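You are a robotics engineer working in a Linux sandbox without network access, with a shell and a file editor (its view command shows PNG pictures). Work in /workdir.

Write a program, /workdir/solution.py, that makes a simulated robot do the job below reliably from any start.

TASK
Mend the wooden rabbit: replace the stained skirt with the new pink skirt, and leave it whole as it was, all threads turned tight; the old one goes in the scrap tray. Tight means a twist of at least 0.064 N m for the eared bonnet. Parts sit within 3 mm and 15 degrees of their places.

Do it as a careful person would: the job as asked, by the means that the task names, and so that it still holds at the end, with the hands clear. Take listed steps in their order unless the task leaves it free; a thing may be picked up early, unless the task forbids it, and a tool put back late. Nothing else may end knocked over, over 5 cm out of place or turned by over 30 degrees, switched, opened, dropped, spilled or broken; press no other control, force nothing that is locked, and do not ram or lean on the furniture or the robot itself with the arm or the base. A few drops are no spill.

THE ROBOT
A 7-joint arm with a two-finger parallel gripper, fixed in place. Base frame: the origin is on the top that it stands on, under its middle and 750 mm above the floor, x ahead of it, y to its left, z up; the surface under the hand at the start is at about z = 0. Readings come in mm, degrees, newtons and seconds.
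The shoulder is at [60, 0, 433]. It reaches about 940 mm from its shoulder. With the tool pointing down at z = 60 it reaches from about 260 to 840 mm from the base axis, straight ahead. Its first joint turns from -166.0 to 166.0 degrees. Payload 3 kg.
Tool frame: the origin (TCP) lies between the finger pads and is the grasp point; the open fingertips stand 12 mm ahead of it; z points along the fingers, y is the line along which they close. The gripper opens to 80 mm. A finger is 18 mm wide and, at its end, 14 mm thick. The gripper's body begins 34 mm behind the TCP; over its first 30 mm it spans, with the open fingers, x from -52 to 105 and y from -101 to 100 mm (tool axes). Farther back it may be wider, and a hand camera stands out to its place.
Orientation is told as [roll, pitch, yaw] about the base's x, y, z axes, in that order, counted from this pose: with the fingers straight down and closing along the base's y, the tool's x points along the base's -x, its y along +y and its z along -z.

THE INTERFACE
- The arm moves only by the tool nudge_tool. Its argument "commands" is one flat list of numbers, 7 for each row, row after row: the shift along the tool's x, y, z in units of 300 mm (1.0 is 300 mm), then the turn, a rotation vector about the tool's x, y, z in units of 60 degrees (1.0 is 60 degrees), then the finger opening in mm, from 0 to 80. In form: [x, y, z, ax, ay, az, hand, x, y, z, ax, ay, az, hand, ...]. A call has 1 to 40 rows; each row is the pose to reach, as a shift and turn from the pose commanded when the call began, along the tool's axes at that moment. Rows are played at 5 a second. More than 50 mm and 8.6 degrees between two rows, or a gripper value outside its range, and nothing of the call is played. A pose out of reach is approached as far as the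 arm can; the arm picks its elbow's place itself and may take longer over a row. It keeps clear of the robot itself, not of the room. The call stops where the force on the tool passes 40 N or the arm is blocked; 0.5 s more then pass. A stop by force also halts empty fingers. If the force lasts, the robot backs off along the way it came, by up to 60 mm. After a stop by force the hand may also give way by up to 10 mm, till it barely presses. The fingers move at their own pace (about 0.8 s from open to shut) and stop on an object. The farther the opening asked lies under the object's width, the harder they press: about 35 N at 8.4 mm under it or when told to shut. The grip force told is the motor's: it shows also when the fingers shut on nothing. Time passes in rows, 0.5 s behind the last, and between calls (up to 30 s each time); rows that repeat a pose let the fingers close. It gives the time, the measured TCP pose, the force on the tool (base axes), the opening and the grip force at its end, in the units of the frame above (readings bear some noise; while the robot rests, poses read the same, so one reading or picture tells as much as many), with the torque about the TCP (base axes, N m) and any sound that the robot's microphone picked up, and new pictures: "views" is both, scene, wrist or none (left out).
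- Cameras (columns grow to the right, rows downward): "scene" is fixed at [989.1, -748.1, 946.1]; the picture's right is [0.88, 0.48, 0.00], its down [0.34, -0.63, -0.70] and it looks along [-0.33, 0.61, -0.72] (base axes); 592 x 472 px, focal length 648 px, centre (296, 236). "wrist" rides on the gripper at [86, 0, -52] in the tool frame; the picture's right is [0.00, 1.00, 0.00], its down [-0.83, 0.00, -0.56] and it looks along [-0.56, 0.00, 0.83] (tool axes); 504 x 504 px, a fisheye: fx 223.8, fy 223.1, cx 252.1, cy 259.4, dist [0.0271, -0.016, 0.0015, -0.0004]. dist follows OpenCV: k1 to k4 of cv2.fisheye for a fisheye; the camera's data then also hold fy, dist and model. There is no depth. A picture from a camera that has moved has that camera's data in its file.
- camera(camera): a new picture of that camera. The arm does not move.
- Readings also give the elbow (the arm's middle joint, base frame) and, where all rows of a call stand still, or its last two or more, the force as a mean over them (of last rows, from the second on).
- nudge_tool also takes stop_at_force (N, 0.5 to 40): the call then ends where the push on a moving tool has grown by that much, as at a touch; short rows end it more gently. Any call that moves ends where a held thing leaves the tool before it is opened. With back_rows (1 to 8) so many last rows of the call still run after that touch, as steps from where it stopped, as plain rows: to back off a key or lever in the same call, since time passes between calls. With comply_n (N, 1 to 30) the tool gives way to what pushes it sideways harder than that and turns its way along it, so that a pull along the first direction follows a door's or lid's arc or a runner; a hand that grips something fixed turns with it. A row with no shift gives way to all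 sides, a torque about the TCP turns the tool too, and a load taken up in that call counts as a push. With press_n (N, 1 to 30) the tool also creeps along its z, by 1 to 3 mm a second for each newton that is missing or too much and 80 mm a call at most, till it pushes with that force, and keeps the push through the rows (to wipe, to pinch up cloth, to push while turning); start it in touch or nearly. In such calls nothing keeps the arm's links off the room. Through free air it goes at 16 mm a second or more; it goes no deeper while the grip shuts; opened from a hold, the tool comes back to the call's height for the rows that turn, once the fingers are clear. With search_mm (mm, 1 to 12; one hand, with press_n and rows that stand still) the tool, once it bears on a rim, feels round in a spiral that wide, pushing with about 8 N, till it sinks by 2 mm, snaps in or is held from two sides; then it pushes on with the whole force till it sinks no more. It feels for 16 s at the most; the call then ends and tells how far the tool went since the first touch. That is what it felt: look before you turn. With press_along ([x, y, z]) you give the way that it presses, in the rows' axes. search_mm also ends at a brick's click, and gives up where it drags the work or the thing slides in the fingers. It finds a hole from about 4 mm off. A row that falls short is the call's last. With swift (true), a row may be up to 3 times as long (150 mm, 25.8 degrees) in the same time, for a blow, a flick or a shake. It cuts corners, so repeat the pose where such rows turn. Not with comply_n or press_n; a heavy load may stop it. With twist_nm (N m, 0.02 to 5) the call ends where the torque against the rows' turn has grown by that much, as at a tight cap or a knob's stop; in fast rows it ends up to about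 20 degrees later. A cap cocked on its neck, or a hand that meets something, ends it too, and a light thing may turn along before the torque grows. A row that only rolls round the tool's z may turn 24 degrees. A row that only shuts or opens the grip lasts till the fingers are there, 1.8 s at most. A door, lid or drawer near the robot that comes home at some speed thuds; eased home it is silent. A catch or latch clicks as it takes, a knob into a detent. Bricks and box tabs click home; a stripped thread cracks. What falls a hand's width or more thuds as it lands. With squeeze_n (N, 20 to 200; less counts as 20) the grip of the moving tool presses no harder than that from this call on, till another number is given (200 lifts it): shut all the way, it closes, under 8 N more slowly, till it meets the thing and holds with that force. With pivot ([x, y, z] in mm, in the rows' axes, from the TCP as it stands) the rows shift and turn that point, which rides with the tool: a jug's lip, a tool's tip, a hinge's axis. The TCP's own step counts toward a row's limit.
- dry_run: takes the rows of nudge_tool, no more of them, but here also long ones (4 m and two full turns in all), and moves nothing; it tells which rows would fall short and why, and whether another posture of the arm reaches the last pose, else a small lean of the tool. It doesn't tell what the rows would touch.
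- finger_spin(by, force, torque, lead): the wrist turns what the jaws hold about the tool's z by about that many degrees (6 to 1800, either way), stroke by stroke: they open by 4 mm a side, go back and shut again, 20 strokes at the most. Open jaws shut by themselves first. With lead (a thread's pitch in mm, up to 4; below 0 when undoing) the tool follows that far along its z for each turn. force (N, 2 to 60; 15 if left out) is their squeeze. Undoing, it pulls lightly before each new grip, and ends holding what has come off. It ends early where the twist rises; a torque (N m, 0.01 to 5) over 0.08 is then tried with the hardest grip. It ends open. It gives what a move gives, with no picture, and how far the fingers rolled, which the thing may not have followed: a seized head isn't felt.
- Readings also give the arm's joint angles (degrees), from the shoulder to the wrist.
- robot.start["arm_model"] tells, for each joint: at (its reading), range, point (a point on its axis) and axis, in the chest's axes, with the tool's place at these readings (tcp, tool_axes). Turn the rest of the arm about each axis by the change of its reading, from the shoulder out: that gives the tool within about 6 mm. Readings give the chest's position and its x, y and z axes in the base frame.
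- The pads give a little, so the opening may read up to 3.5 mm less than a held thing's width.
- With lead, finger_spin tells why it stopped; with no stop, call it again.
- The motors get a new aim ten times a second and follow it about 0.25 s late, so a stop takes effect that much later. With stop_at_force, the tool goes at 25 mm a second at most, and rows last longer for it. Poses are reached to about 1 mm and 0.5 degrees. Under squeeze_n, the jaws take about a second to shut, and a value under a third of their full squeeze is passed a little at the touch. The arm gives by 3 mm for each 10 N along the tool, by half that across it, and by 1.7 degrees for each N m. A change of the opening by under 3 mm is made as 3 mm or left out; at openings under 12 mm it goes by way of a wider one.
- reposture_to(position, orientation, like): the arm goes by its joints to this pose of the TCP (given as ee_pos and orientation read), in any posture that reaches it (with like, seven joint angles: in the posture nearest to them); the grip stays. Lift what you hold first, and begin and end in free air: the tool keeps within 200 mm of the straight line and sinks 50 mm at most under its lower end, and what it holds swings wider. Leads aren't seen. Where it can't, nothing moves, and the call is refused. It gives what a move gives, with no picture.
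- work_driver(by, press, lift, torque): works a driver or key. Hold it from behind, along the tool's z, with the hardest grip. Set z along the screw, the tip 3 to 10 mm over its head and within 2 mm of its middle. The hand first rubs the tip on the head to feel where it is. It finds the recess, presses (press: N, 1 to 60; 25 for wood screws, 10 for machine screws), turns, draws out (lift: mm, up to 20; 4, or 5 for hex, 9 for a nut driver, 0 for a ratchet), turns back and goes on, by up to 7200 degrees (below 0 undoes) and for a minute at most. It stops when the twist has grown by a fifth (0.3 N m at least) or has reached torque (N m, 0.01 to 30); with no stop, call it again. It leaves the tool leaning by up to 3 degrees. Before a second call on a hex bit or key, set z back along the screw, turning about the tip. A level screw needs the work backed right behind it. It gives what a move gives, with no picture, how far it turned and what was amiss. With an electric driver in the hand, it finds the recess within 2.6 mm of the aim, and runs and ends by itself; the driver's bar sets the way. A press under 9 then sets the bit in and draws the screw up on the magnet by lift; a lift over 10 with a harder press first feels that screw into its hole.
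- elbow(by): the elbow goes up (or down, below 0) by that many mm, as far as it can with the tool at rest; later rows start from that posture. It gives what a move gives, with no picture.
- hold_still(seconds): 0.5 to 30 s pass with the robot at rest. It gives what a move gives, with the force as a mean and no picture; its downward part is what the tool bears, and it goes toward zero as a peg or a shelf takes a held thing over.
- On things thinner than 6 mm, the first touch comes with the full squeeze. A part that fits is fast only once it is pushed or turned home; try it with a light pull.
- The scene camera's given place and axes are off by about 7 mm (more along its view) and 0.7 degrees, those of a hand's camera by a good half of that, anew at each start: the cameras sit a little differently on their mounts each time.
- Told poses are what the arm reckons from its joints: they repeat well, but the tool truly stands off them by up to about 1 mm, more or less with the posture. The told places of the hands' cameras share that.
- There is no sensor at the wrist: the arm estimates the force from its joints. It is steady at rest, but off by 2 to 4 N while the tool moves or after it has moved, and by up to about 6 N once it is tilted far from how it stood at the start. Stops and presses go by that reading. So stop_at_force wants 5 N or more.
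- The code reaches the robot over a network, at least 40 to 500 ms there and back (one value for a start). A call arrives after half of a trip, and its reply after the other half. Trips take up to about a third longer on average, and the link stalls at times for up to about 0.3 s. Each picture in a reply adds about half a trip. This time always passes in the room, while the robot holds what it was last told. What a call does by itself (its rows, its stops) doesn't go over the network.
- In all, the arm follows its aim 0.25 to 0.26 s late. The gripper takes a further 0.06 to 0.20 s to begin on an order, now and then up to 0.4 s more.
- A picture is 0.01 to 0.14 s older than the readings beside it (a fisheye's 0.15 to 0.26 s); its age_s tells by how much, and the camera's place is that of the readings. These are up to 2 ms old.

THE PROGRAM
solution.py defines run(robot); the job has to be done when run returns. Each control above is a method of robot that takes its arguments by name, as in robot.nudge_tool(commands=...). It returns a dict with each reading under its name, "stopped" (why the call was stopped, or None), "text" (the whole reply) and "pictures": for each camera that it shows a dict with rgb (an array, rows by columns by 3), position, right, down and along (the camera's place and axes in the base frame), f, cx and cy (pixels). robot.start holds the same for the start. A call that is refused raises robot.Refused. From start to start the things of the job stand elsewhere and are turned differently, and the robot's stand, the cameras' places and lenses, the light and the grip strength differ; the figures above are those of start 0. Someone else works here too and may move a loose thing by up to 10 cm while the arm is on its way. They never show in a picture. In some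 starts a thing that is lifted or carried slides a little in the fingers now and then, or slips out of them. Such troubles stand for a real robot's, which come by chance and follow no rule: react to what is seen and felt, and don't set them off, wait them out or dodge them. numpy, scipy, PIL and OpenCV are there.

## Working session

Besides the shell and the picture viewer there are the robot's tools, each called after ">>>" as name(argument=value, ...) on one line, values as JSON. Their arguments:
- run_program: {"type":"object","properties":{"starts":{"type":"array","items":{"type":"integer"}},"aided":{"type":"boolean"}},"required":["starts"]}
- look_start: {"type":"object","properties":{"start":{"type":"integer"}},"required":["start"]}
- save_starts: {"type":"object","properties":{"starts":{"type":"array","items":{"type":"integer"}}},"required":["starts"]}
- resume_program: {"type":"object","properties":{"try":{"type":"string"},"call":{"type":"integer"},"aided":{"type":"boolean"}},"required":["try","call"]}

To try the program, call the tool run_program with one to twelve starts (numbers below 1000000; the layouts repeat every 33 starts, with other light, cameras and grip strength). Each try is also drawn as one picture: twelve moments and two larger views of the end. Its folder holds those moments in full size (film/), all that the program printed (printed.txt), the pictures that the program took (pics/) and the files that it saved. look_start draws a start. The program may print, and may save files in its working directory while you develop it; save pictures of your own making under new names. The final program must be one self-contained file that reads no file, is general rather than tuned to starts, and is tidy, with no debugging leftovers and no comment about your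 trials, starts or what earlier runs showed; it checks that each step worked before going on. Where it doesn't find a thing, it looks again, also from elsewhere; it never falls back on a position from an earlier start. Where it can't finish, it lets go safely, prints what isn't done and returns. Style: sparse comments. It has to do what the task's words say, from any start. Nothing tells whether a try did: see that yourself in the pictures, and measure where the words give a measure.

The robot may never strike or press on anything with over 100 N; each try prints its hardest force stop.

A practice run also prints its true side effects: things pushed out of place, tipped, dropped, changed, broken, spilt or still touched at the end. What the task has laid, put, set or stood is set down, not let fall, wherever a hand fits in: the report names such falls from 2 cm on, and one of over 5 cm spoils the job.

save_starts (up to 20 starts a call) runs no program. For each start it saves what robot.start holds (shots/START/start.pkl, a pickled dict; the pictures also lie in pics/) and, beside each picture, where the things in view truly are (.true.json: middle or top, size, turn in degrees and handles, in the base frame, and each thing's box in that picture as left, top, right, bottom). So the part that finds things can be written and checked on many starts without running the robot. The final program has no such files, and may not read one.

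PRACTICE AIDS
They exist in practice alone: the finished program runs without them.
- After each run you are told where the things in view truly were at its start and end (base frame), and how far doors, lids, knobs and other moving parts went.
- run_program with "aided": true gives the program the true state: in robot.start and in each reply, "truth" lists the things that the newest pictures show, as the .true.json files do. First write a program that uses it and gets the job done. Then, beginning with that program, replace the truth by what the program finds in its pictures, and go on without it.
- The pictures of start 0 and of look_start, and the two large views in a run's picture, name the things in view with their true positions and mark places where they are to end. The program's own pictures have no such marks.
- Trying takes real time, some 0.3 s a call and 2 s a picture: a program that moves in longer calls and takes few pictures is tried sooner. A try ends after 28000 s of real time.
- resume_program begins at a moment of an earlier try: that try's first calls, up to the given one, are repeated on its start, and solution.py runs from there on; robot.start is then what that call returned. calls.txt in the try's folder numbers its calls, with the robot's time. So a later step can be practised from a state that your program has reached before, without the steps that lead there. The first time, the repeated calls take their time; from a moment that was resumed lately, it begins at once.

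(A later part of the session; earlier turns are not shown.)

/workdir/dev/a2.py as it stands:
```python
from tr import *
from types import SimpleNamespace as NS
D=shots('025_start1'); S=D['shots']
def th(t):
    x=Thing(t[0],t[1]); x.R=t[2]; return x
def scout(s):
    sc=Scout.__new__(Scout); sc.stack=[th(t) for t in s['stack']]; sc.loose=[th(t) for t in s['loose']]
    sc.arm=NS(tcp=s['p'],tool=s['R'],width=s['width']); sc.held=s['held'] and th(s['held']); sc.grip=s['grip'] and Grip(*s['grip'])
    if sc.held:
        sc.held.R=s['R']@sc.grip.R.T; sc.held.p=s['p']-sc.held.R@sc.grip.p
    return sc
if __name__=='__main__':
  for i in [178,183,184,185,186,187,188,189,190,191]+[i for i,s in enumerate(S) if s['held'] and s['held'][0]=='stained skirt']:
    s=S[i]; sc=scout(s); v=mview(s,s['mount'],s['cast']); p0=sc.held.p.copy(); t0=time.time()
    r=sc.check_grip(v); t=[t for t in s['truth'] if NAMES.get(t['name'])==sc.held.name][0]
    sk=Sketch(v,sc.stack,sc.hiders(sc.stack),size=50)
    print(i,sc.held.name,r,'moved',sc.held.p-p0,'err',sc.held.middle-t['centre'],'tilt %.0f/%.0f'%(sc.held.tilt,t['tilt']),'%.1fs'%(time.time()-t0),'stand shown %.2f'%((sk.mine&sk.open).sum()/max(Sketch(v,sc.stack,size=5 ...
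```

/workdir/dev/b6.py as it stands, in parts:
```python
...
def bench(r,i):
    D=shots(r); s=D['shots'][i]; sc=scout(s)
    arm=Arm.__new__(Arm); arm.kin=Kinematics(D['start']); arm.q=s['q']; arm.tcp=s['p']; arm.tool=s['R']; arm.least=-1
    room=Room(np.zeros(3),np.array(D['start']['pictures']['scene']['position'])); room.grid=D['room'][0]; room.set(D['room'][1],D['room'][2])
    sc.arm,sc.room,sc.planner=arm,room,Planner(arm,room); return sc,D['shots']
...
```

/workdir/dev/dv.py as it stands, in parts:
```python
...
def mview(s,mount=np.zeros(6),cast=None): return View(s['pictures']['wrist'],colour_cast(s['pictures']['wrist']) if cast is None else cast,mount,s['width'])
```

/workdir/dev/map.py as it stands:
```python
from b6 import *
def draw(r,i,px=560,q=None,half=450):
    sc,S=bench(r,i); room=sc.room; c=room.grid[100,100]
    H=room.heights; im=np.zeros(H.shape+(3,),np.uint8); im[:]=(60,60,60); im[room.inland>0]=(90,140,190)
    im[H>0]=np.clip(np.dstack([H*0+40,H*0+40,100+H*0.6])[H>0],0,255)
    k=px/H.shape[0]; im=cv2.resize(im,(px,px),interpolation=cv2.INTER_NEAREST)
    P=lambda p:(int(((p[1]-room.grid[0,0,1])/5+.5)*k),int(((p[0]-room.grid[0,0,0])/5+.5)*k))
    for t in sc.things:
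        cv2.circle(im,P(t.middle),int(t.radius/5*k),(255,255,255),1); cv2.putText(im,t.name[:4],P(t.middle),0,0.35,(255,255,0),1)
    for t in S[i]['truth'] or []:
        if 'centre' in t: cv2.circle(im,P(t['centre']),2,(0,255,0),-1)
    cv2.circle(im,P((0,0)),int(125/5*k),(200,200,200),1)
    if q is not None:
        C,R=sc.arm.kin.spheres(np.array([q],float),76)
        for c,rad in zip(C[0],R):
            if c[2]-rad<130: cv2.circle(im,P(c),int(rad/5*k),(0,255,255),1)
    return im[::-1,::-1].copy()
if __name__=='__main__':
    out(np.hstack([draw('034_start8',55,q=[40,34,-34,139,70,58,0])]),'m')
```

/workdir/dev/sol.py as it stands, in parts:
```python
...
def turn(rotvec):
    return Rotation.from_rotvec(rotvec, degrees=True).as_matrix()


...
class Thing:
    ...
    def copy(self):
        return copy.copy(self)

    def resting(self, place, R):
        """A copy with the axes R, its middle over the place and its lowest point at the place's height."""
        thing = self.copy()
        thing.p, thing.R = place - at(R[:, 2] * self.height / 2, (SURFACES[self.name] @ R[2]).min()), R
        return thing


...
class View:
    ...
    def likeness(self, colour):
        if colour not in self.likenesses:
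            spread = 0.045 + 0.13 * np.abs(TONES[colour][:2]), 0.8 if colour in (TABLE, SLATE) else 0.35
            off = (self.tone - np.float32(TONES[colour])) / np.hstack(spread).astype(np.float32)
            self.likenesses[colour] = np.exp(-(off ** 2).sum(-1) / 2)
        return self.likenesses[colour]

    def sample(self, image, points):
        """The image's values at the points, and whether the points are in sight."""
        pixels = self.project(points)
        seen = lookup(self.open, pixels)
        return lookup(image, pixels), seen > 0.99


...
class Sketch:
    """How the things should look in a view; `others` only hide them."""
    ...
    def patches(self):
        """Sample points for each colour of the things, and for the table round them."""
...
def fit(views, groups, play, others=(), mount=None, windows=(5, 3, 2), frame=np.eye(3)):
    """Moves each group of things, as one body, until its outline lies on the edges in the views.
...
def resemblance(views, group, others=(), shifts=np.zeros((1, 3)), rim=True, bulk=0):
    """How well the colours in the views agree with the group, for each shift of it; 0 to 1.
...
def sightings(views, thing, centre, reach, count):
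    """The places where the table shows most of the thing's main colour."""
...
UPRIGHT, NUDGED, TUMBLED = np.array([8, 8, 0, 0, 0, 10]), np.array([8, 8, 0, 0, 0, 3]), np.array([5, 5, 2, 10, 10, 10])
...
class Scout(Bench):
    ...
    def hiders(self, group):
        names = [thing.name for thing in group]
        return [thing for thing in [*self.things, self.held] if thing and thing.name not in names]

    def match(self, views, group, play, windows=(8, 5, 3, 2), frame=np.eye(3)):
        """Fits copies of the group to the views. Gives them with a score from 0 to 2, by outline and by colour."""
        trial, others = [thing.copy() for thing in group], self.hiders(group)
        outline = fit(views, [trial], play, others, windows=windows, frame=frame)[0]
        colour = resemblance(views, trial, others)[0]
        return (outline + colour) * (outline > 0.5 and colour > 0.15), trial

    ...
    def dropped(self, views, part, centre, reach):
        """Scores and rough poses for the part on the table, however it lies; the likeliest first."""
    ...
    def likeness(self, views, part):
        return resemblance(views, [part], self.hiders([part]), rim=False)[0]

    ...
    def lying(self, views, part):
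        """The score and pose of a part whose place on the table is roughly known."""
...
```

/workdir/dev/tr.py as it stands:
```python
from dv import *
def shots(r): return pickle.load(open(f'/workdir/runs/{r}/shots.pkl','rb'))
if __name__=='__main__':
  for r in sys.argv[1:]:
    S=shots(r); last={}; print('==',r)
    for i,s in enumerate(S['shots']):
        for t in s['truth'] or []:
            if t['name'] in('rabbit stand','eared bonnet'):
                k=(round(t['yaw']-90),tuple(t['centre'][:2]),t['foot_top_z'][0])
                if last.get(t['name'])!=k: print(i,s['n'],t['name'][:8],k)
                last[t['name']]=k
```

```bash
cd /workdir; cat src/80_job*; cat dev/mk.sh dev/throw.py dev/plan.py dev/seq.sh dev/lg.sh; ls dev
```

```text
# ---------------------------------------------------------------- the job

PITCH, THREAD, PRESS, TRIES = 1.0, 1080, 1.3, 40
RISE = PITCH * THREAD / 360
FEELERS = [np.zeros(3), *(2 * ray(np.arange(0, 360, 60))), *(4 * ray(np.arange(15, 360, 36)))]


class Job(Scout):
    """`wrong` is the lowest part that has to come off the rod, `turns` how many degrees the bonnet is screwed on."""

    def __init__(self, robot):
        super().__init__(robot)
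        self.wrong, self.turns = None, THREAD
        self.upset = self.fit_grip = self.scrapped = self.tight = self.unchecked = False

    def work(self):
        troubles = []
        while len(troubles) < TRIES and not any(troubles[-6:].count(trouble) == 6 for trouble in troubles):
            try:
                while self.step():
                    pass
                return
            except Trouble as trouble:
                print(f"Setback: {trouble}.")
                troubles.append(str(trouble))
                if self.way and not self.lost and not isinstance(trouble, Slip):
                    self.failed.append(self.way.q)
                if self.stack and isinstance(trouble, Bump):
                    self.lose(self.stand)
                self.upset, self.way = True, None
        raise Trouble("too much went wrong")

    def step(self):
        """Does what comes next; tells whether there was anything to do."""
        if self.upset:
            self.recover()
        elif not self.stack:
            self.survey()
            self.wrong = self.stack[1]
        elif self.lost:
            self.find(self.lost[-1])
        elif self.held and self.fit_grip and self.held.name == "stained skirt":
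            self.scrap()
        elif self.held and self.fit_grip and self.held.name == self.next_part():
            self.put_on()
        elif self.held:
            self.park()
        elif self.unchecked:
            self.inspect()
        elif self.wrong in self.stack:
            self.take_off(self.stack[-1])
        elif self.next_part():
            self.fetch(self.named(self.next_part()))
        elif not self.tight:
            self.tighten()
        else:
            return False
        return True

    def next_part(self):
        if self.wrong in self.stack or len(self.stack) > len(ORDER):
            return None
        return ORDER[len(self.stack) - 1] if self.scrapped else "stained skirt"

    def recover(self):
        """Sees whether the part is still in the hand, and takes the hand up into free air."""
        arm = self.arm
        arm.wait(1)
        self.track()
        if self.held and arm.width < arm.least:
            self.lose(self.held)
            self.held = None
        if not self.held:
            arm.least = -1
            arm.fingers(max(arm.opening, 66))
        self.upset = False
        clear = max([ABOVE] + [thing.p[2] + thing.height + 20 for thing in self.stack if thing.footprint(arm.p) < 50])
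        if arm.p[2] < clear - 3:
            with suppress(OutOfReach):
                arm.reach(at(arm.p, clear), force=9)

    def find(self, thing):
        if thing.name in ("stand", "tray"):
            self.find_fixture(thing)
        elif self.find_part(thing) and self.wrong not in self.stack and (thing.name == "stained skirt" or self.askew(thing)):
            self.wrong = thing
        self.lost.remove(thing)

    def askew(self, part):
        return part.name not in ROUND and abs(wrap(part.facing - self.stand.facing)) > 10

    def pinch(self, name, width):
        self.arm.fingers(0)
        if abs(self.arm.width - width) > 4 if width else self.arm.width < 4:
            raise Trouble(f"the fingers missed the {name}")

    def grasp(self, part, fit_grip=True):
        """Shuts the fingers on the part, which they centre."""
        arm = self.arm
        try:
            self.pinch(part.name, fit_grip and PARTS[part.name].width)
        except Trouble:
            self.lost += [part] * (part in self.loose)
            raise
        across = arm.tool[:, 1]
        part.shift(at(across, 0) * (across @ (arm.tcp - part.middle)))
        (self.stack if part in self.stack else self.loose).remove(part)
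        self.held, self.grip, self.fit_grip = part, Grip.of(part, arm.tcp, arm.tool), fit_grip
        arm.least = 0.5 * arm.width
        self.wrong = None if part is self.wrong else self.wrong

    def put(self, onto, pose):
        """Counts the held part as standing at the pose."""
        self.adopt([self.held], [pose])
        onto.append(self.held)
        self.held, self.arm.least = None, -1

    def descend(self, grip, part, slide=0, thing=None):
        """Goes down to just over the grip on the part, which lies as the thing does that is measured on the way."""
        arm, thing = self.arm, thing or part
        for stage in (0, 1):
            before = thing.copy()
            self.locate([thing])
            if part is not thing:
                part.shift(thing.p - before.p)
            way = table_way(grip, part, slide=slide)
            arm.move(at(way.p[stage], arm.p[2]), way.R[0])
            arm.reach(way.p[1] if stage == 0 else way.p[2] + 3 * UP if part is thing else way.p[2] + 12 * UP)
        return way

    def lift_away(self, slide=0):
        arm = self.arm
        if slide:
            arm.reach(arm.p + 4 * UP - slide * ahead(arm.R))
        arm.reach(at(arm.p, 80))
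        arm.move(at(arm.p, HOVER))

    def fetch(self, part):
        arm, others = self.arm, self.besides(part)
        ways = [] if part.name == "stained skirt" else self.fit_ways(part, others, self.onward_ways(part))
        fit_grip = bool(ways) and ways[0].cost < 22 or part.name == "stained skirt" and part.tilt < 1
        if not (fit_grip and ways):
            ways = self.free_ways(part, others)
        grip, _, slide = self.go(ways).choice
        arm.fingers(PARTS[part.name].opening if fit_grip else 76)
        way = self.descend(grip, part, slide)
        if arm.feel(way.p[2], step=1.5, force=5):
            arm.move(arm.p + 0.7 * UP)
        self.grasp(part, fit_grip)
        self.lift_away(slide)

    def park(self):
        arm, part = self.arm, self.held
        self.check_grip(self.look())
        ways = self.parking_ways(part, self.grip, *self.reserve(part)) if self.fit_grip else self.regrip_ways(part, self.grip)
        planned = self.go(ways or self.parking_ways(part, self.grip))
        seen = self.check_grip(self.look())
        pose = landing(part, self.grip, np.degrees(np.arctan2(-arm.R[2, 2], arm.R[2, 0])) + np.arange(-6, 7))[1]
        pose.shift(at(planned.choice[1].middle, 0), turn(bearing(ahead(arm.R)) * UP))
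        p, R = self.grip.on(pose)
        arm.move(at(p, HOVER), R)
        arm.lower(p, 8 if seen else 45)
        self.put(self.loose, stood_up(pose) if pose.tilt < 70 else pose)
        self.lost += [part] * (pose.tilt > PARTS[part.name].safe_tilt / 2)
        arm.fingers(PARTS[part.name].opening if self.fit_grip else 76)
        self.lift_away()
        if not self.lost:
            self.locate([part])

    def scrap(self):
        arm, part, tray = self.arm, self.held, self.named("tray")
        self.check_grip(self.look())
        ways = self.tray_ways(part, self.grip)
        self.fit_grip = bool(ways)
        pose = self.go(ways).choice[1].copy()
        self.descend(self.grip, pose, thing=tray)
        arm.lower(self.grip.on(pose)[0], 8)
        self.put(self.loose, stood_up(pose, TRAY_FLOOR))
        arm.fingers(63)
        self.lift_away()
        self.locate([part], slack=18)
        self.scrapped = True

    def over_rod(self, part, grips=None, spins=(0,)):
        """Takes the hand over the rod, measuring the rabbit on the way. Gives the way down and its choices."""
        arm = self.arm
        grip, facing, window = self.go(self.rod_ways(part, grips, spins)).choice
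        facing -= self.stand.facing
        if not self.held:
            arm.fingers(PARTS[part.name].opening)
        for stage in (0, 1):
            view = self.look()
            if self.held:
                self.fit_grip = self.check_grip(view) and self.held.tilt < 25
                if not self.fit_grip:
                    raise Trouble(f"the {part.name} has slid in the fingers")
                grip = self.grip
            self.locate(self.stack, [view])
            way = rod_way(part.name, grip, self.stand, facing + self.stand.facing, window)
            arm.move(way.p[stage], way.R[0])
            if stage == 0:
                arm.reach(way.p[1])
        return way

    def screw(self, way, angle):
        """Turns the gripped bonnet in strokes. Pressing on it keeps the stand from turning along."""
        arm, bonnet, sense, roll = self.arm, self.stack[-1], np.sign(angle), -way.choice[2]
        while angle:
            if 90 - sense * roll < min(abs(angle), 30):
                arm.fingers(PARTS["bonnet"].opening)
                arm.roll(-180 * sense, rate=20)
                roll -= 180 * sense
                self.pinch("bonnet", PARTS["bonnet"].width)
            stroke = sense * min(abs(angle), 100 - sense * roll)
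            arm.roll(stroke, PRESS, PITCH, 8 if abs(angle) > 60 else 3)
            bonnet.shift(PITCH * stroke / 360 * UP, turn(stroke * UP), bonnet.p)
            angle, roll, self.turns = angle - stroke, roll + stroke, max(self.turns - stroke, 0)

    def grip_bonnet(self):
        way = self.over_rod(self.stack[-1])
        self.arm.reach(way.p[2] + PITCH * (THREAD - self.turns) / 360 * UP)
        self.arm.settle()
        self.pinch("bonnet", PARTS["bonnet"].width)
        self.tight, self.unchecked = False, True
        return way

    def leave_rod(self, way):
        arm = self.arm
        arm.reach(at(arm.p, ABOVE))
        arm.move(arm.p, way.R[0])
        arm.move(way.p[0])

    def take_off(self, part):
        arm = self.arm
        if part.name != "bonnet":
            way = self.over_rod(part)
            arm.reach(way.p[-1])
            self.grasp(part)
            return self.leave_rod(way)
        way = self.grip_bonnet()
        self.screw(way, self.turns + 40 if self.turns else 180)
        low, wrong = arm.p, self.wrong
        self.grasp(part)
        arm.move(at(low, ABOVE), step=2)
        lifted, view = [thing.copy().shift((ABOVE - low[2] - 1) * UP) for thing in self.stack], self.look()
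        if self.match([view], lifted, NUDGED / 8)[0] > self.match([view], self.stack, NUDGED / 8)[0]:
            arm.move(low - PRESS * UP, step=1)
            self.put(self.stack, Thing(part.name, at(self.stand.p, PARTS[part.name].seat + RISE), part.facing))
            self.wrong = wrong
            raise Trouble("the bonnet is still on its thread")
        self.leave_rod(way)

    def thread(self, p):
        """Feels the held part's hole onto the rod; at p the part would stand on the rod's tip."""
        arm = self.arm
        arm.settle()
        for offset in FEELERS:
            arm.move(p + offset + 4 * UP)
            for rubbed in (False, True):
                if rubbed:
                    arm.wiggle(at(p + offset, arm.tcp[2] - 2))
                arm.feel(p + offset - 12 * UP, step=1.5, force=5)
                if arm.tcp[2] < p[2] - 5:
                    return offset
            arm.move(at(arm.p, p[2] + 4))
        self.fit_grip = False
        raise Trouble(f"the {self.held.name} would not go onto the rod")

    def put_on(self):
        arm, part = self.arm, self.held
        self.check_grip(self.look())
        spins = ANY_SIDE if part.name in ROUND else (0,)
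        if not self.rod_ways(part, [self.grip], spins):
            self.fit_grip = False
            return
        way = self.over_rod(part, [self.grip], spins)
        facing = way.choice[1]
        offset = self.thread(self.grip.on(Thing(part.name, at(self.stand.p, ROD), facing))[0])
        pose = Thing(part.name, at(self.stand.p, PARTS[part.name].seat), facing)
        if part.name == "bonnet":
            arm.lower(way.p[2] + offset + RISE * UP)
            self.put(self.stack, pose.shift(RISE * UP))
            self.turns, self.unchecked = 0, True
            self.screw(way, 40 - THREAD)
        else:
            for p, R in zip(way.p[2:-1], way.R[2:-1]):
                arm.reach(p + offset, R, force=9, squeeze_n=20 if part.name == "pink skirt" else 200)
            arm.lower(way.p[-1] + offset)
            self.put(self.stack, pose)
            self.unchecked = part.name == "head"
        arm.fingers(PARTS[part.name].opening)
        self.leave_rod(way)

    def tighten(self):
        """Turns the bonnet home. It is tight once it drags the whole rabbit round against the table's friction."""
        bonnet, facing, owed = self.stack[-1], self.stand.facing, THREAD - self.turns
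        owed += wrap(bonnet.facing - facing - owed, 180)
        owed += 180 * (owed < -16)
        self.turns = THREAD - owed
        way = self.grip_bonnet()
        self.screw(way, 40 - owed if owed > 60 else -max(owed, 0) - 11)
        self.arm.fingers(PARTS["bonnet"].opening)
        self.leave_rod(way)
        self.inspect()
        self.tight = owed <= 60 and wrap(facing - self.stand.facing) > 5.5
        if not self.tight:
            raise Trouble("the bonnet is not tight yet")
        if self.askew(bonnet) and self.wrong not in self.stack:
            self.wrong = bonnet

    def inspect(self):
        """Measures the rabbit from all sides; a part that sits askew or too high has to be put on again."""
        views = self.tour(at(self.stand.p, 90), (BESIDE,) * 3 + (LOW,), 90)
        self.locate(self.stack, views)
        for part in [part for part in self.stack if part.name not in ROUND]:
            if part.name == "head" and part is not self.stack[-1]:
                part.R = self.stand.R  # the bonnet's brim hides its face
                continue
            score, pose = self.seated(views, part)
            if score:
                part.R = pose.R
                if part.name in ("bodice", "head") and self.wrong not in self.stack:
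                    self.wrong = part if self.askew(part) or abs(pose.p[2] - PARTS[part.name].seat) > 2.5 else None
        self.unchecked = False

    def give_up(self):
        """Sets down what the hand holds, if it can, and tells what is left undone."""
        try:
            self.recover()
            if self.held:
                self.fit_grip = False
                self.park()
        except Trouble as trouble:
            print(f"The hand could not be cleared: {trouble}.")
        on = [part.name for part in self.stack[1:]]
        undone = [f"the {name} is not on the rabbit" for name in ORDER if name not in on]
        undone += ["the stained skirt is not in the tray"] * (not self.scrapped) + ["the bonnet is not tight"] * (not self.tight)
        print("Not done: " + ("; ".join(undone) or "the rabbit has not been checked") + ".")


def run(robot):
    job = Job(robot)
    try:
        job.work()
    except Trouble as trouble:
        print(f"Giving up: {trouble}.")
        job.give_up()
#!/bin/bash
# mk.sh [final | extra.py ...]
cd /workdir; if [ "$1" = final ]; then cat src/*.py > solution.py; else cat src/*.py dev/tail.py "$@" > solution.py; fi; python -m py_compile solution.py; rm -rf __pycache__
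import os as _os
_START=int(_os.getcwd().split('start')[-1]) if 'start' in _os.getcwd() else -1
_CAP=2300
def _HOOK(j):
    if _S['t']>_CAP: _log('TIME CAP'); print('TIME CAP'); return False
    todo=_PLAN.get(_START,{})
    if j.held and not j.upset and not j.lost and j.fit_grip and j.held.name in todo and j.held.name==j.next_part():
        part=j.held; dip,height=todo.pop(part.name); arm=j.arm; _log('DROP',part.name,dip,height)
        pose=landing(part,j.grip,[dip])[1].shift(height*UP); others=j.besides(part)
        G=j.room.grid[::4,::4].reshape(-1,3); room=np.minimum(j.room.inland[j.room.cells(G)],np.min([t.footprint(G) for t in others],0)+20)
        G,room=G[np.argsort(-room)[:40]],np.sort(room)[::-1][:40]
        ways=[table_way(j.grip,pose.copy().shift(g,turn(h*UP)),-r/15) for g,r in zip(G,room) for h in range(0,360,30)]
        ways=j.planner.rank(ways,others,80,load=35,limit=150)
        if not ways: _log('DROP impossible'); return None
        way=j.go(ways); arm.reach(way.p[2]); arm.least=-1; arm.fingers(80); j.track(); j.lose(j.held); j.held=None; j.upset=True; return True
_PLAN={0:{'pink skirt':(100,15),'bonnet':(25,15)},2:{'bodice':(105,15),'collar':(115,40)},4:{'stained skirt':(95,15),'head':(25,15)},
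10:{'bonnet':(35,40),'bodice':(90,40)},12:{'pink skirt':(90,50),'collar':(115,15)},13:{'head':(35,30),'bonnet':(25,30)},16:{'bodice':(115,25),'stained skirt':(115,40)},
18:{'pink skirt':(115,30),'head':(25,40)},30:{'bodice':(80,60),'bonnet':(30,60)}}
#!/bin/bash
for r in "$@"; do echo "== $r"; grep -E "^ *[0-9]+ [A-Z]" /workdir/runs/$r/log.txt | sed 's/  */ /g; s/ cpu.*//; s/held //; s/Trouble(.//; s/TROUBLE in/!!/; s/the force on the tool passed its limit/FORCE/; s/ (the read.*//; s/stained skirt/old/; s/pink skirt/pink/' | grep -v "THREAD\|RECOVER" | cut -c1-48 | tr '\n' ';' | cut -c1-${N:-1100}; echo; done
#!/bin/bash
# lg.sh run t0 t1 [all]: the log between two times
awk -v a=$2 -v b=$3 '$1>=a && $1<=b' /workdir/runs/$1/log.txt | if [ -z "$4" ]; then grep -v "^ *[0-9]* *#[0-9]* \(nudge\|repos\|picture\)\|step at"; else cat; fi | sed 's/  */ /g; s/\[ /[/g; s/ \]/]/g' | cut -c1-150 | head -${N:-50}
a1.py
a2.py
a3.py
a4.py
around.sh
b1.py
b2.py
b3.py
b4.py
b5.py
b6.py
base0.py
c1.py
c10.py
c11.py
c12.py
c13.py
c14.py
c2.py
c3.py
c4.py
c5.py
c6.py
c7.py
c8.py
c9.py
cal.pkl
collect.py
collect2.py
collect3.py
collect4.py
dv.py
e1.py
e10.py
e11.py
e12.py
e2.py
e3.py
e4.py
e5.py
e6.py
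e7.py
e8.py
e9.py
ev.sh
flip.py
lg.sh
lib.py
m1.py
m2.py
map.py
mk.sh
o.png
p1.py
p2.py
p3.py
p4.py
p5.py
p6.py
p7.py
p8.py
pic.py
plan.py
room0.pkl
room10.pkl
room11.pkl
room12.pkl
room15.pkl
room25.pkl
room30.pkl
room8.pkl
seq.sh
shape.py
sol.py
summ.py
tail.py
throw.py
tr.py
vz.py
x1.py
x2.py
```

```bash
cd /workdir; cat dev/tail.py dev/b6.py dev/pic.py; N=2500 dev/seq.sh 035_start16 035_start18 035_start15
```

```text
# ======== DEV ========
import pickle as _pk, sys as _sys, time as _time, traceback as _tb
np.set_printoptions(precision=1,suppress=True,linewidth=200)
_N={'rabbit stand':'stand','pink skirt':'pink skirt','stained skirt':'stained skirt','blue bodice':'bodice','ruff collar':'collar','wooden rabbit head':'head','eared bonnet':'bonnet'}
_LOG=open('log.txt','w'); _SHOTS=[]; _S={'truth':{}, 'job':None,'t':0}
def _log(*a): print('%5.0f'%_S['t'],*a,file=_LOG,flush=True)
def _note(reply):
    _S['t']=reply.get('time',_S['t'])
    if reply.get('pictures'):
        _S['truth']={}
        for t in reply.get('truth') or []:
            n=_N.get(t['name'])
            if n:
                f=t['yaw']-90; off={'bodice':4.0,'head':3.7}.get(n,0)
                _S['truth'][n]=(at(np.array(t['centre'])-off*ray(f)*(t['tilt']<15),t['foot_top_z'][0]),f,t['tilt'],np.array(t['centre']))
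def _err(th):
    t=_S['truth'].get(th.name)
    if not t: return '%s at %s f%.0f'%(th.name,th.p,th.facing)
    return '%s at %s err %s f %.0f df %.0f tilt %.0f/%.0f'%(th.name,np.round(th.p).astype(int),at(th.middle,th.p[2])-t[0] if t[2]<15 else th.middle-t[3],t[1],wrap(th.facing-t[1]),th.tilt,t[2])
class _Robot:
    def __init__(s,r): s.r=r; s.start=r.start; s.Refused=r.Refused; s.n=0
    def __getattr__(s,k):
        def f(**kw):
            try: r=getattr(s.r,k)(**kw)
            except s.r.Refused as e: s.n+=1; _log('    #%d REFUSED'%s.n,k,str(e)[:200],np.round(_S['job'].arm.q),np.round(kw.get('like',0))); raise
            s.n+=1; _note(r)
            extra=[l for l in r['text'].split('\n') if any(w in l for w in ('sound','out of reach','heard'))]
            if k in('nudge_tool','reposture_to'):
                _log('    #%d'%s.n,k[:5],len(kw.get('commands',[]))//7,'f%d'%kw['stop_at_force'] if 'stop_at_force' in kw else '',r['ee_pos'],'F',r['force'],'Tz',r['ft_torque'][2],'w',r['width'],np.round(r['joint angles']).astype(int),(r['stopped'] or '').replace('the force on the tool changed','FSTOP|').split('|')[0][:70],*extra)
            if k=='camera':
                j=_S['job']; _SHOTS.append(dict(n=s.n,p=j.arm.tcp,R=j.arm.tool,q=j.arm.q,width=j.arm.width,pictures=r['pictures'],truth=r.get('truth'),mount=j.arm.mount.copy(),cast=j.arm.cast,stack=[t.copy() for t in j.stack],loose=[t.copy() for t in j.loose],held=j.held and j.held.copy(),grip=j.grip))
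                _log('    #%d picture %d'%(s.n,len(_SHOTS)-1))
            return r
        return f
_match=Scout.match
def _match2(self,views,group,play,*a,**k):
    sc,tr=_match(self,views,group,play,*a,**k)
    if not _S.get('quiet'): _log('  match%d %.2f mv %s'%(len(views),sc,tr[0].p-group[0].p),_err(tr[0]))
    _S['best']=max(_S.get('best',0),sc)
    return sc,tr
def _quiet(name,tell):
    f=getattr(Scout,name)
    def g(self,*a,**k):
        old=_S.get('quiet'); _S['quiet']=True; _S['best']=0; c=_time.process_time()
        try: r=f(self,*a,**k)
        finally: _S['quiet']=old
        _log('  %s %.2f %.0fs'%(name,_S['best'],_time.process_time()-c),_err(tell(self,r,a))); return r
    setattr(Scout,name,g)
_quiet('check_grip',lambda s,r,a:s.held); _quiet('lying',lambda s,r,a:r[1]); _quiet('seated',lambda s,r,a:r[1]); _quiet('locate',lambda s,r,a:a[0][0])
Scout.match=_match2
_search=search
def search(views,group,*a,**k):
    r=_search(views,group,*a,**k); _log('  search %.2f'%r,_err(group[0])); return r
def _wrap(cls,name):
    f=getattr(cls,name)
    def g(self,*a,**k):
        _log(name.upper(),*[x.name for x in a if isinstance(x,Thing)],'held' if self.held else '',self.held.name if self.held else '','cpu %.0f'%_time.process_time())
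        try: return f(self,*a,**k)
        except Trouble as e: _log('TROUBLE in',name,repr(e)); raise
    setattr(cls,name,g)
for _n in ('survey','take_off','park','scrap','fetch','put_on','recover','thread','find','tighten','inspect','give_up'):
    if hasattr(Job,_n): _wrap(Job,_n)
_go=Scout.go
def _go2(self,ways):
    if not ways: _log('  no ways')
    w=_go(self,ways); _log('  went way %d of %d cost %.1f heading %.0f dip %.0f dq %s'%([x is w for x in ways].index(True),len(ways),w.cost,bearing(ahead(w.R[0])),np.degrees(np.arctan2(-w.R[0][2,2],w.R[0][2,0])),np.round(self.arm.q-w.q[0]).astype(int))); return w
Scout.go=_go2
_init=Job.__init__
def _init2(self,robot):
    _S['job']=self
    if _RESUME:
        D=_pk.load(open('/workdir/runs/%s/shots.pkl'%_RESUME[0],'rb')); now=robot.start; robot.start=_S['start']=D['start']; robot.n=_RESUME[1]
    _init(self,robot)
    if _RESUME:
        self.arm.read(now if 'joint angles' in now else robot.r.hold_still(seconds=0.5)); _unpack(self,D,_RESUME[1])
Job.__init__=_init2
_run=run
def run(robot):
    _note(robot.start)
    try: _run(_Robot(robot))
    finally:
        j=_S['job']; _pk.dump(dict(shots=[{k:([(t.name,t.p,t.R) for t in v] if k in('stack','loose') else (v and (v.name,v.p,v.R)) if k=='held' else (v and (v.p,v.R)) if k=='grip' else v) for k,v in s.items()} for s in _SHOTS],room=(j.room.grid,j.room.heights,j.room.inland>0),start=_S.get('start',robot.start),states=_STATES),open('shots.pkl','wb'))
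        _log('END cpu %.0f'%_time.process_time())
TRIES=8
_STATES=[]; _RESUME=None; _HOOK=None
_FLAGS=('turns','upset','fit_grip','scrapped','tight','unchecked')
def _pack(j):
    t=lambda x:(x.name,x.p.copy(),x.R.copy())
    return dict(n=j.robot.n,stack=[t(x) for x in j.stack],loose=[t(x) for x in j.loose],held=j.held and t(j.held),grip=j.grip and (j.grip.p,j.grip.R),
        lost=[t(x) for x in j.lost],wrong=j.wrong and j.wrong.name,flags={k:getattr(j,k) for k in _FLAGS},arm=(j.arm.opening,j.arm.least,j.arm.mount.copy(),j.arm.p,j.arm.R))
def _unpack(j,D,n):
    s=[s for s in D['states'] if s['n']==n][0]; made={}
    def t(x):
        if x[0] not in made: made[x[0]]=Thing(x[0],x[1]); made[x[0]].R=x[2]
        return made[x[0]]
    j.stack=[t(x) for x in s['stack']]; j.loose=[t(x) for x in s['loose']]; j.held=s['held'] and t(s['held']); j.lost=[t(x) for x in s['lost']]
    j.grip=s['grip'] and Grip(*s['grip']); j.wrong=made.get(s['wrong']); j.__dict__.update(s['flags'])
    j.arm.opening,j.arm.least,j.arm.mount,j.arm.p,j.arm.R=s['arm']
    j.room.grid=D['room'][0]; j.room.set(D['room'][1],D['room'][2])
_step=Job.step
def _step2(self):
    _STATES.append(_pack(self)); _log('  step at call',self.robot.n)
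    if _HOOK:
        r=_HOOK(self)
        if r is not None: return r
    return _step(self)
Job.step=_step2
from a2 import *
def bench(r,i):
    D=shots(r); s=D['shots'][i]; sc=scout(s)
    arm=Arm.__new__(Arm); arm.kin=Kinematics(D['start']); arm.q=s['q']; arm.tcp=s['p']; arm.tool=s['R']; arm.least=-1
    room=Room(np.zeros(3),np.array(D['start']['pictures']['scene']['position'])); room.grid=D['room'][0]; room.set(D['room'][1],D['room'][2])
    sc.arm,sc.room,sc.planner=arm,room,Planner(arm,room); return sc,D['shots']
if __name__=='__main__':
  for r,idx in (('025_start1',(20,21,22)),('032_start7',(32,33,34))):
    sc,S=bench(r,idx[-1]); V=[mview(S[i],S[i]['mount'],S[i]['cast']) for i in idx]
    rough=sc.named('head'); t0=time.time(); s,h=sc.lying(V,rough); print(s,h.middle,h.tilt,time.time()-t0)
    c=sc.room.cells(h.middle); print(sc.room.heights[c[0]-8:c[0]+9:2,c[1]-8:c[1]+13:2].astype(int))
    t0=time.time(); W=sc.free_ways(h,sc.besides(h)); print(len(W),time.time()-t0,[(round(w.cost,1),round(w.choice[0].cost,1),round(bearing(ahead(w.R[0]))),round(np.degrees(np.arctan2(-w.R[0][2,2],w.R[0][2,0])))) for w in W[:4]])
from map import *
def pic(r,i,px=504): return cv2.resize(shots(r)['shots'][i]['pictures']['wrist']['rgb'][...,::-1],(px,px))
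if __name__=='__main__':
    ims=[]
    for a in sys.argv[1:]:
        r,i=a.split(':')[:2]; r=r.replace('s','_start'); S=shots(r)['shots']
        ims.append(draw(r,int(i),px=504,q=S[int(i)]['q']) if a.endswith(':m') else pic(r,int(i)))
    while len(ims)>3 and len(ims)%3: ims.append(0*ims[0])
    out(np.vstack([np.hstack(ims[i:i+3]) for i in range(0,len(ims),3)]),'m')
== 035_start16
 0 SURVEY; 29 TAKE_OFF bonnet; 136 PARK bonnet; 166 INSPECT; 183 TAKE_OFF head; 213 PARK head; 268 TAKE_OFF collar; 296 PARK collar; 324 TAKE_OFF bodice; 350 PARK bodice; 377 TAKE_OFF old; 407 DROP old 115 40; 437 FIND old; 471 !! find the old is not in sight'); 476 FIND old; 511 !! find the old is not in sight'); 516 FIND old; 552 !! find the old is not in sight'); 556 FIND old; 591 !! find the old is not in sight'); 596 FIND old; 631 !! find the old is not in sight'); 636 FIND old; 674 !! find the old is not in sight'); 674 GIVE_UP; 679 END;

== 035_start18
 0 SURVEY; 34 TAKE_OFF bonnet; 145 PARK bonnet; 192 INSPECT; 209 TAKE_OFF head; 238 PARK head; 298 TAKE_OFF collar; 327 PARK collar; 360 TAKE_OFF bodice; 387 PARK bodice; 412 TAKE_OFF old; 443 SCRAP old; 475 FETCH pink; 500 DROP pink 115 30; 542 FIND pink; 582 FETCH pink; 608 PARK pink; 664 FIND pink; 698 FETCH pink; 722 PARK pink; 783 FIND pink; 862 !! find the pink is not in sight'); 872 FIND pink; 964 !! find the pink is not in sight'); 974 FIND pink; 1013 FETCH pink; 1050 PUT_ON pink; 1107 FETCH bodice; 1129 PUT_ON bodice; 1170 FETCH collar; 1192 PUT_ON collar; 1230 FETCH head; 1258 DROP head 25 40; 1317 FIND head; 1355 FETCH head; 1380 PUT_ON head; 1438 INSPECT; 1456 FETCH bonnet; 1486 PUT_ON bonnet; 1666 !! thread the bonnet would not go onto the; 1666 !! put_on the bonnet would not go onto the; 1669 PARK bonnet; 1698 FETCH bonnet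; 1718 PUT_ON bonnet; 1851 INSPECT; 1874 TIGHTEN; 1902 INSPECT; 1924 END;

== 035_start15
 0 SURVEY; 37 TAKE_OFF bonnet; 163 PARK bonnet; 226 !! park OutOfReach('a pose was out of reach; 234 PARK bonnet; 267 !! park OutOfReach('a pose was out of reach; 275 PARK bonnet; 293 !! park OutOfReach('a pose was out of reach; 297 PARK bonnet; 335 INSPECT; 356 TAKE_OFF head; 388 PARK head; 437 FIND head; 480 TAKE_OFF collar; 514 PARK collar; 552 TAKE_OFF bodice; 583 PARK bodice; 633 TAKE_OFF old; 668 SCRAP old; 706 FETCH pink; 733 !! fetch Slip('the part slipped in the fing; 744 FIND pink; 783 FETCH pink; 783 !! fetch the arm finds no clear way'); 798 FETCH pink; 798 !! fetch the arm finds no clear way'); 804 FETCH pink; 804 !! fetch the arm finds no clear way'); 809 FETCH pink; 809 !! fetch the arm finds no clear way'); 809 GIVE_UP; 815 END;
```

```bash
cd /workdir; N=30 dev/lg.sh 035_start16 430 512; grep picture runs/035_start16/log.txt | awk '$1>=437 && $1<=472' | tr -s ' ' | tr '\n' ';'; cat dev/a2.py dev/dv.py dev/map.py | head -120
```

```text
 437 FIND stained skirt cpu 38
 439 went way 143 of 657 cost -3.7 heading -60 dip 90 dq [1 0 -1 0 0 0 0]
 444 went way 454 of 657 cost -5.6 heading 120 dip 90 dq [3 3 -2 0 -3 -2 2]
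 448 went way 428 of 657 cost -5.1 heading 60 dip 40 dq [1 0 -1 0 0 0 0]
 449 locate 1.42 0s stand at [433 35 0] err [-1.2 -0.6 0.] f -80 df -1 tilt 0/0
 449 seated 0.00 0s stained skirt at [433 35 22] err [-47.3 131.3 21.9] f -227 df -133 tilt 0/180
 452 went way 30 of 1284 cost -3.9 heading 120 dip 60 dq [1 0 -1 0 0 0 1]
 456 went way 641 of 1284 cost -6.3 heading -90 dip 55 dq [-6 0 6 0 0 0 0]
 462 went way 174 of 1284 cost -5.7 heading -60 dip 105 dq [0 0 0 0 0 0 0]
 465 went way 644 of 1284 cost -4.1 heading 30 dip 105 dq [0 -1 0 0 0 0 0]
 470 went way 255 of 1284 cost -2.8 heading -120 dip 90 dq [3 1 -3 0 -3 -1 2]
 471 locate 1.39 0s stand at [432 35 0] err [-1.6 -0.7 0.] f -80 df -1 tilt 0/0
 471 seated 0.00 0s stained skirt at [432 35 23] err [-47.9 131.2 22.9] f -227 df -133 tilt 0/180
 471 TROUBLE in find Trouble('the stained skirt is not in sight')
 471 RECOVER cpu 43
 476 FIND stained skirt cpu 43
 477 went way 20 of 651 cost -4.0 heading -120 dip 90 dq [4 1 -3 0 -2 -1 2]
 483 went way 48 of 651 cost -5.5 heading 60 dip 90 dq [1 2 -1 0 -2 -2 1]
 487 went way 56 of 651 cost -5.0 heading 60 dip 40 dq [1 0 0 0 0 0 0]
 488 locate 1.39 0s stand at [433 35 0] err [-1.2 -1. 0.] f -80 df -1 tilt 0/0
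 488 seated 0.00 0s stained skirt at [433 35 22] err [-47.3 131.1 22.1] f -227 df -133 tilt 0/180
 491 went way 30 of 1284 cost -3.9 heading 120 dip 60 dq [2 0 -1 0 0 0 1]
 495 went way 640 of 1284 cost -6.3 heading -90 dip 55 dq [-7 0 7 0 0 0 0]
 500 went way 168 of 1284 cost -5.7 heading -60 dip 105 dq [0 0 1 0 0 0 0]
 504 went way 638 of 1284 cost -4.1 heading 30 dip 105 dq [0 -1 0 0 1 -1 -1]
 510 went way 251 of 1284 cost -2.8 heading -120 dip 90 dq [3 1 -3 0 -2 -1 2]
 511 locate 1.37 0s stand at [432 35 0] err [-1.7 -0.9 0.] f -80 df -1 tilt 0/0
 511 seated 0.00 0s stained skirt at [432 35 22] err [-47.7 131. 22.1] f -227 df -133 tilt 0/180
 511 TROUBLE in find Trouble('the stained skirt is not in sight')
 511 RECOVER cpu 49
 440 #224 picture 35; 445 #227 picture 36; 449 #230 picture 37; 453 #233 picture 38; 457 #236 picture 39; 463 #240 picture 40; 466 #243 picture 41; 471 #247 picture 42;from tr import *
from types import SimpleNamespace as NS
D=shots('025_start1'); S=D['shots']
def th(t):
    x=Thing(t[0],t[1]); x.R=t[2]; return x
def scout(s):
    sc=Scout.__new__(Scout); sc.stack=[th(t) for t in s['stack']]; sc.loose=[th(t) for t in s['loose']]
    sc.arm=NS(tcp=s['p'],tool=s['R'],width=s['width']); sc.held=s['held'] and th(s['held']); sc.grip=s['grip'] and Grip(*s['grip'])
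    if sc.held:
        sc.held.R=s['R']@sc.grip.R.T; sc.held.p=s['p']-sc.held.R@sc.grip.p
    return sc
if __name__=='__main__':
  for i in [178,183,184,185,186,187,188,189,190,191]+[i for i,s in enumerate(S) if s['held'] and s['held'][0]=='stained skirt']:
    s=S[i]; sc=scout(s); v=mview(s,s['mount'],s['cast']); p0=sc.held.p.copy(); t0=time.time()
    r=sc.check_grip(v); t=[t for t in s['truth'] if NAMES.get(t['name'])==sc.held.name][0]
    sk=Sketch(v,sc.stack,sc.hiders(sc.stack),size=50)
    print(i,sc.held.name,r,'moved',sc.held.p-p0,'err',sc.held.middle-t['centre'],'tilt %.0f/%.0f'%(sc.held.tilt,t['tilt']),'%.1fs'%(time.time()-t0),'stand shown %.2f'%((sk.mine&sk.open).sum()/max(Sketch(v,sc.stack,size=50).mine.sum(),1)))
import sys; sys.path.insert(0,'/workdir/dev')
from lib import *
from vz import load,out,tile
np.set_printoptions(precision=2,suppress=True,linewidth=170)
NAMES={'rabbit stand':'stand','pink skirt':'pink skirt','stained skirt':'stained skirt','blue bodice':'bodice','ruff collar':'collar','wooden rabbit head':'head','eared bonnet':'bonnet'}
def tthings(truth):
    T={}
    for t in truth:
        n=NAMES.get(t['name'])
        if n:
            f=t['yaw']-90; off={'bodice':4.0,'head':3.7}.get(n,0)
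            T[n]=Thing(n,at(np.array(t['centre'])-off*ray(f),t['foot_top_z'][0]),f)
    return T
def rabbit(p,f):
    return [Thing(n,at(p,z),f) for n,z in [('stand',0),('stained skirt',22),('bodice',72),('collar',110),('head',120),('bonnet',161)]]
def overlay(view,things,others=(),px=500,pad=8,edges=False):
    sk=Sketch(view,things,others,size=260); pl,n,o=sk.outline()
    c=view.project(np.vstack([t.cage() for t in things])); lo=c.min(0)-pad; hi=c.max(0)+pad
    lo=np.maximum(lo,0);hi=np.minimum(hi,view.rgb.shape[1::-1]); hi=np.maximum(hi,lo+5)
    k=px/(hi-lo).max()
    im=cv2.warpAffine(np.ascontiguousarray(view.picture['rgb'][:,:,::-1]),np.array([[k,0,-k*lo[0]],[0,k,-k*lo[1]]]),tuple(((hi-lo)*k).astype(int)),flags=cv2.INTER_CUBIC)
    for u in (view.project(pl)-lo)*k:
        x,y=np.round(u).astype(int)
        if 0<=x<im.shape[1] and 0<=y<im.shape[0]: im[y,x]=(0,255,255) if (x+y)%4<2 else (0,0,255)
    return im
def mview(s,mount=np.zeros(6),cast=None): return View(s['pictures']['wrist'],colour_cast(s['pictures']['wrist']) if cast is None else cast,mount,s['width'])
from b6 import *
def draw(r,i,px=560,q=None,half=450):
    sc,S=bench(r,i); room=sc.room; c=room.grid[100,100]
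    H=room.heights; im=np.zeros(H.shape+(3,),np.uint8); im[:]=(60,60,60); im[room.inland>0]=(90,140,190)
    im[H>0]=np.clip(np.dstack([H*0+40,H*0+40,100+H*0.6])[H>0],0,255)
    k=px/H.shape[0]; im=cv2.resize(im,(px,px),interpolation=cv2.INTER_NEAREST)
    P=lambda p:(int(((p[1]-room.grid[0,0,1])/5+.5)*k),int(((p[0]-room.grid[0,0,0])/5+.5)*k))
    for t in sc.things:
        cv2.circle(im,P(t.middle),int(t.radius/5*k),(255,255,255),1); cv2.putText(im,t.name[:4],P(t.middle),0,0.35,(255,255,0),1)
    for t in S[i]['truth'] or []:
        if 'centre' in t: cv2.circle(im,P(t['centre']),2,(0,255,0),-1)
    cv2.circle(im,P((0,0)),int(125/5*k),(200,200,200),1)
    if q is not None:
        C,R=sc.arm.kin.spheres(np.array([q],float),76)
        for c,rad in zip(C[0],R):
            if c[2]-rad<130: cv2.circle(im,P(c),int(rad/5*k),(0,255,255),1)
    return im[::-1,::-1].copy()
if __name__=='__main__':
    out(np.hstack([draw('034_start8',55,q=[40,34,-34,139,70,58,0])]),'m')
```

```bash
cd /workdir/dev; python pic.py 035s16:35 035s16:36 035s16:37; cat > d1.py <<'E'
from map import *
sc,S=bench('035_start16',37)
V=[mview(S[i],S[i]['mount'],S[i]['cast']) for i in (35,36,37)]
part=Thing('stained skirt',np.array([480,-96,0.]))
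print([ (t['name'],t['centre'],t['tilt']) for t in S[37]['truth'] if 'stain' in t['name']])
print(sightings(V,part,np.array([480,-96,0.]),220,12))
for l,t in sc.dropped(V,part,np.array([480,-96,0.]),220): print(l,t.middle,t.tilt)
inv=part.resting(np.array([480,-96,0.]),turn(np.array([180,0,0])))
print(sc.likeness(V,inv),sc.match(V,[inv],TUMBLED)[0])
for v in V:
    for c,w,p in Sketch(v,[inv],size=55).patches():
        print(c,round(w),np.median(v.sample(v.tone,p[None])[0][0],0),v.sample(v.likeness(c),p[None])[0].mean())
E
python d1.py
```

```text
[('stained skirt', [480.0, -96.0, 25.0], 180)]
[array([260., 104.,   0.]), array([ 625., -106.,    0.]), array([660., 124.,   0.]), array([310.,  24.,   0.]), array([ 700., -151.,    0.]), array([655.,  84.,   0.]), array([700., 124.,   0.]), array([630.,  34.,   0.]), array([ 470., -106.,    0.]), array([ 345., -146.,    0.]), array([700.,  84.,   0.]), array([525.,  34.,   0.])]
0.34092378212027347 [475.   -91.    25.05] 0.0
0.03738675639607841 [530.    14.    29.05] 0.0
0.02755104880644661 [605.    14.    30.07] 98.5
0.02418365230004728 [ 730.   -126.     26.07] 98.5
0.014560668039644946 [ 315.   -171.     25.05] 0.0
0.02023404278634924 1.253229017687175
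0 30 [ 0.27 -0.38 -0.02] 0.8318805
7 37 [ 0.07 -0.18  0.24] 0.009326515
0 28 [ 0.26 -0.35  0.08] 0.7328782
7 35 [ 0.08 -0.18  0.31] 0.007359775
0 27 [ 0.27 -0.36 -0.05] 0.72964114
7 34 [ 0.07 -0.18  0.27] 0.049645826
8 6 [ 0.22 -0.25 -0.08] 0.010323998
```

View /workdir/view/m.png

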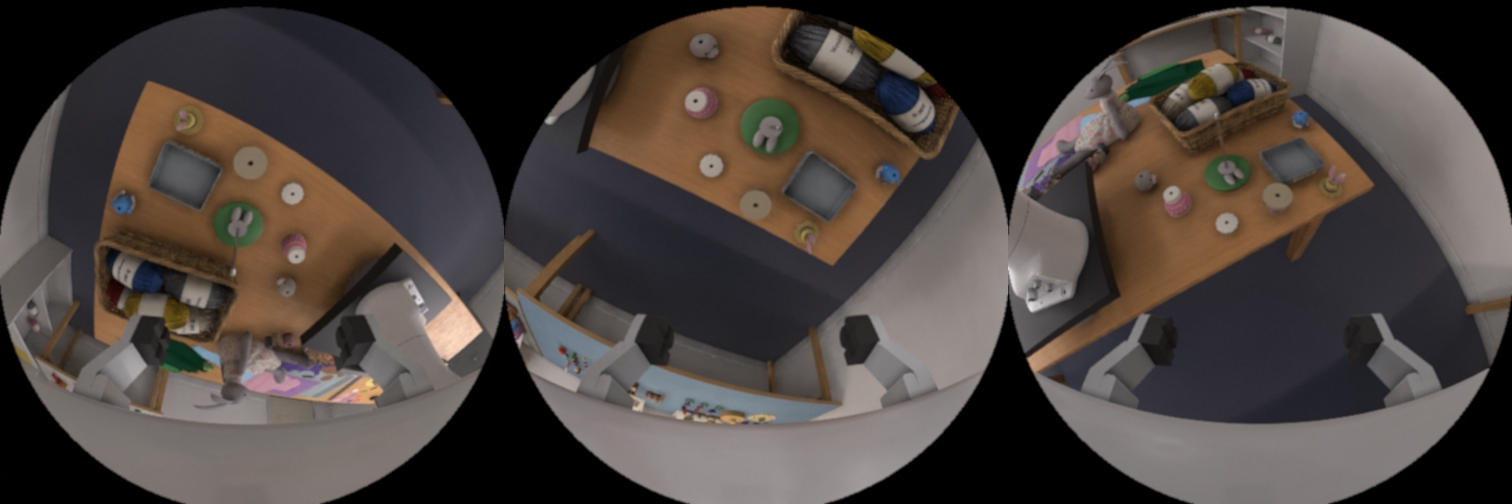

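```bash
cd /workdir; N=40 dev/lg.sh 035_start18 700 1015 | grep -v went; grep picture runs/035_start18/log.txt | awk '$1>=783 && $1<=1015' | tr -s ' ' | sed 's/#[0-9]* picture//' | tr '\n' ';'
```

```text
 704 locate 1.27 0s pink skirt at [273 -17 35] err [0.4 -1.2 2.3] f -56 df 160 tilt 109/107
 710 locate 1.39 0s pink skirt at [273 -16 35] err [0.6 -0.7 2.3] f -56 df 160 tilt 109/107
 722 PARK held pink skirt cpu 61
 723 check_grip 1.27 3s pink skirt at [273 -19 158] err [1.4 -2.1 3.9] f -56 df 158 tilt 109/107
 769 check_grip 1.36 0s pink skirt at [257 -31 134] err [3. 2.2 2.1] f -183 df 67 tilt 28/26
 783 FIND pink skirt cpu 65
 796 locate 1.49 0s stand at [407 30 0] err [3. 0.8 0.] f -69 df -1 tilt 0/0
 796 seated 0.00 0s pink skirt at [407 30 21] err [162. 67.8 21.4] f -184 df 65 tilt 0/0
 815 lying 1.42 2s pink skirt at [244 -40 0] err [-0.6 -2. 0.] f -184 df -134 tilt 0/0
 841 locate 1.45 1s stand at [407 30 0] err [3. 0.9 0.] f -69 df -1 tilt 0/0
 841 seated 0.00 0s pink skirt at [407 30 23] err [162.1 68. 22.8] f -184 df 65 tilt 0/0
 862 lying 1.37 2s pink skirt at [245 -38 0] err [-0.1 0.3 0.] f -184 df -156 tilt 0/0
 862 TROUBLE in find Trouble('the pink skirt is not in sight')
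 862 RECOVER cpu 77
 872 FIND pink skirt cpu 77
 888 locate 1.51 0s stand at [407 30 0] err [2.9 0.7 0.] f -69 df -1 tilt 0/0
 888 seated 0.00 0s pink skirt at [407 30 22] err [162. 67.7 22.4] f -184 df 66 tilt 0/0
 787  63; 792  64; 796  65; 800  66; 806  67; 811  68; 815  69; 824  70; 830  71; 834  72; 838  73; 841  74; 846  75; 853  76; 858  77; 862  78; 878  79; 884  80; 888  81; 893  82; 899  83; 903  84; 908  85; 919  86; 925  87; 929  88; 934  89; 938  90; 946  91; 954  92; 960  93; 964  94; 980  95; 986  96; 990  97; 996  98; 1004  99; 1007  100; 1013  101;
```

```bash
cd /workdir/dev; python pic.py 035s18:66 035s18:67 035s18:68 035s18:69; cat > d1.py <<'E'
from map import *
sc,S=bench('035_start18',69)
V=[mview(S[i],S[i]['mount'],S[i]['cast']) for i in (66,67,68,69)]
print([(t.name,t.p) for t in sc.things])
rough=sc.loose[-1]
up=Thing('pink skirt',np.array([244.6,-38,0.]))
tr=[up.copy()]
print(fit(V,[tr],UPRIGHT,sc.hiders([up]),windows=(4,3,2)),resemblance(V,tr,sc.hiders([up])),tr[0].p)
for v in V:
    for c,w,p in Sketch(v,[up],size=55).patches():
        print(c,round(w),np.median(v.sample(v.tone,p[None])[0][0],0),v.sample(v.likeness(c),p[None])[0].mean())
print(sc.lying(V,rough)[0])
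E
python d1.py
```

```text
[('stand', array([407.  ,  29.77,   0.  ])), ('tray', array([576.26, -13.16,   0.  ])), ('bonnet', array([682.15, -52.11,   0.  ])), ('head', array([263.67, 141.82,   0.  ])), ('collar', array([429.77, -98.05,   0.  ])), ('bodice', array([323.37, -97.03,   0.  ])), ('stained skirt', array([586.02, -30.86,   4.  ])), ('pink skirt', array([246.48, -40.23,   0.05]))]
[0.45] [0.61] [244.41 -40.05   0.  ]
0 30 [ 0.28 -0.35 -0.24] 0.7722157
3 24 [ 0.02 -0.05  0.53] 0.75650877
4 28 [0.4  0.11 0.05] 0.58886725
0 31 [ 0.29 -0.36 -0.1 ] 0.7595192
3 23 [ 0.03 -0.05  0.53] 0.5987274
4 31 [ 0.43  0.11 -0.01] 0.44090876
0 31 [ 0.29 -0.38 -0.24] 0.67355657
3 23 [ 0.03 -0.05  0.32] 0.5769186
4 31 [ 0.43  0.1  -0.07] 0.4509241
0 31 [ 0.28 -0.35 -0.18] 0.7106503
3 23 [ 0.03 -0.05  0.44] 0.6440166
4 31 [0.42 0.11 0.07] 0.44039357
0.0
```

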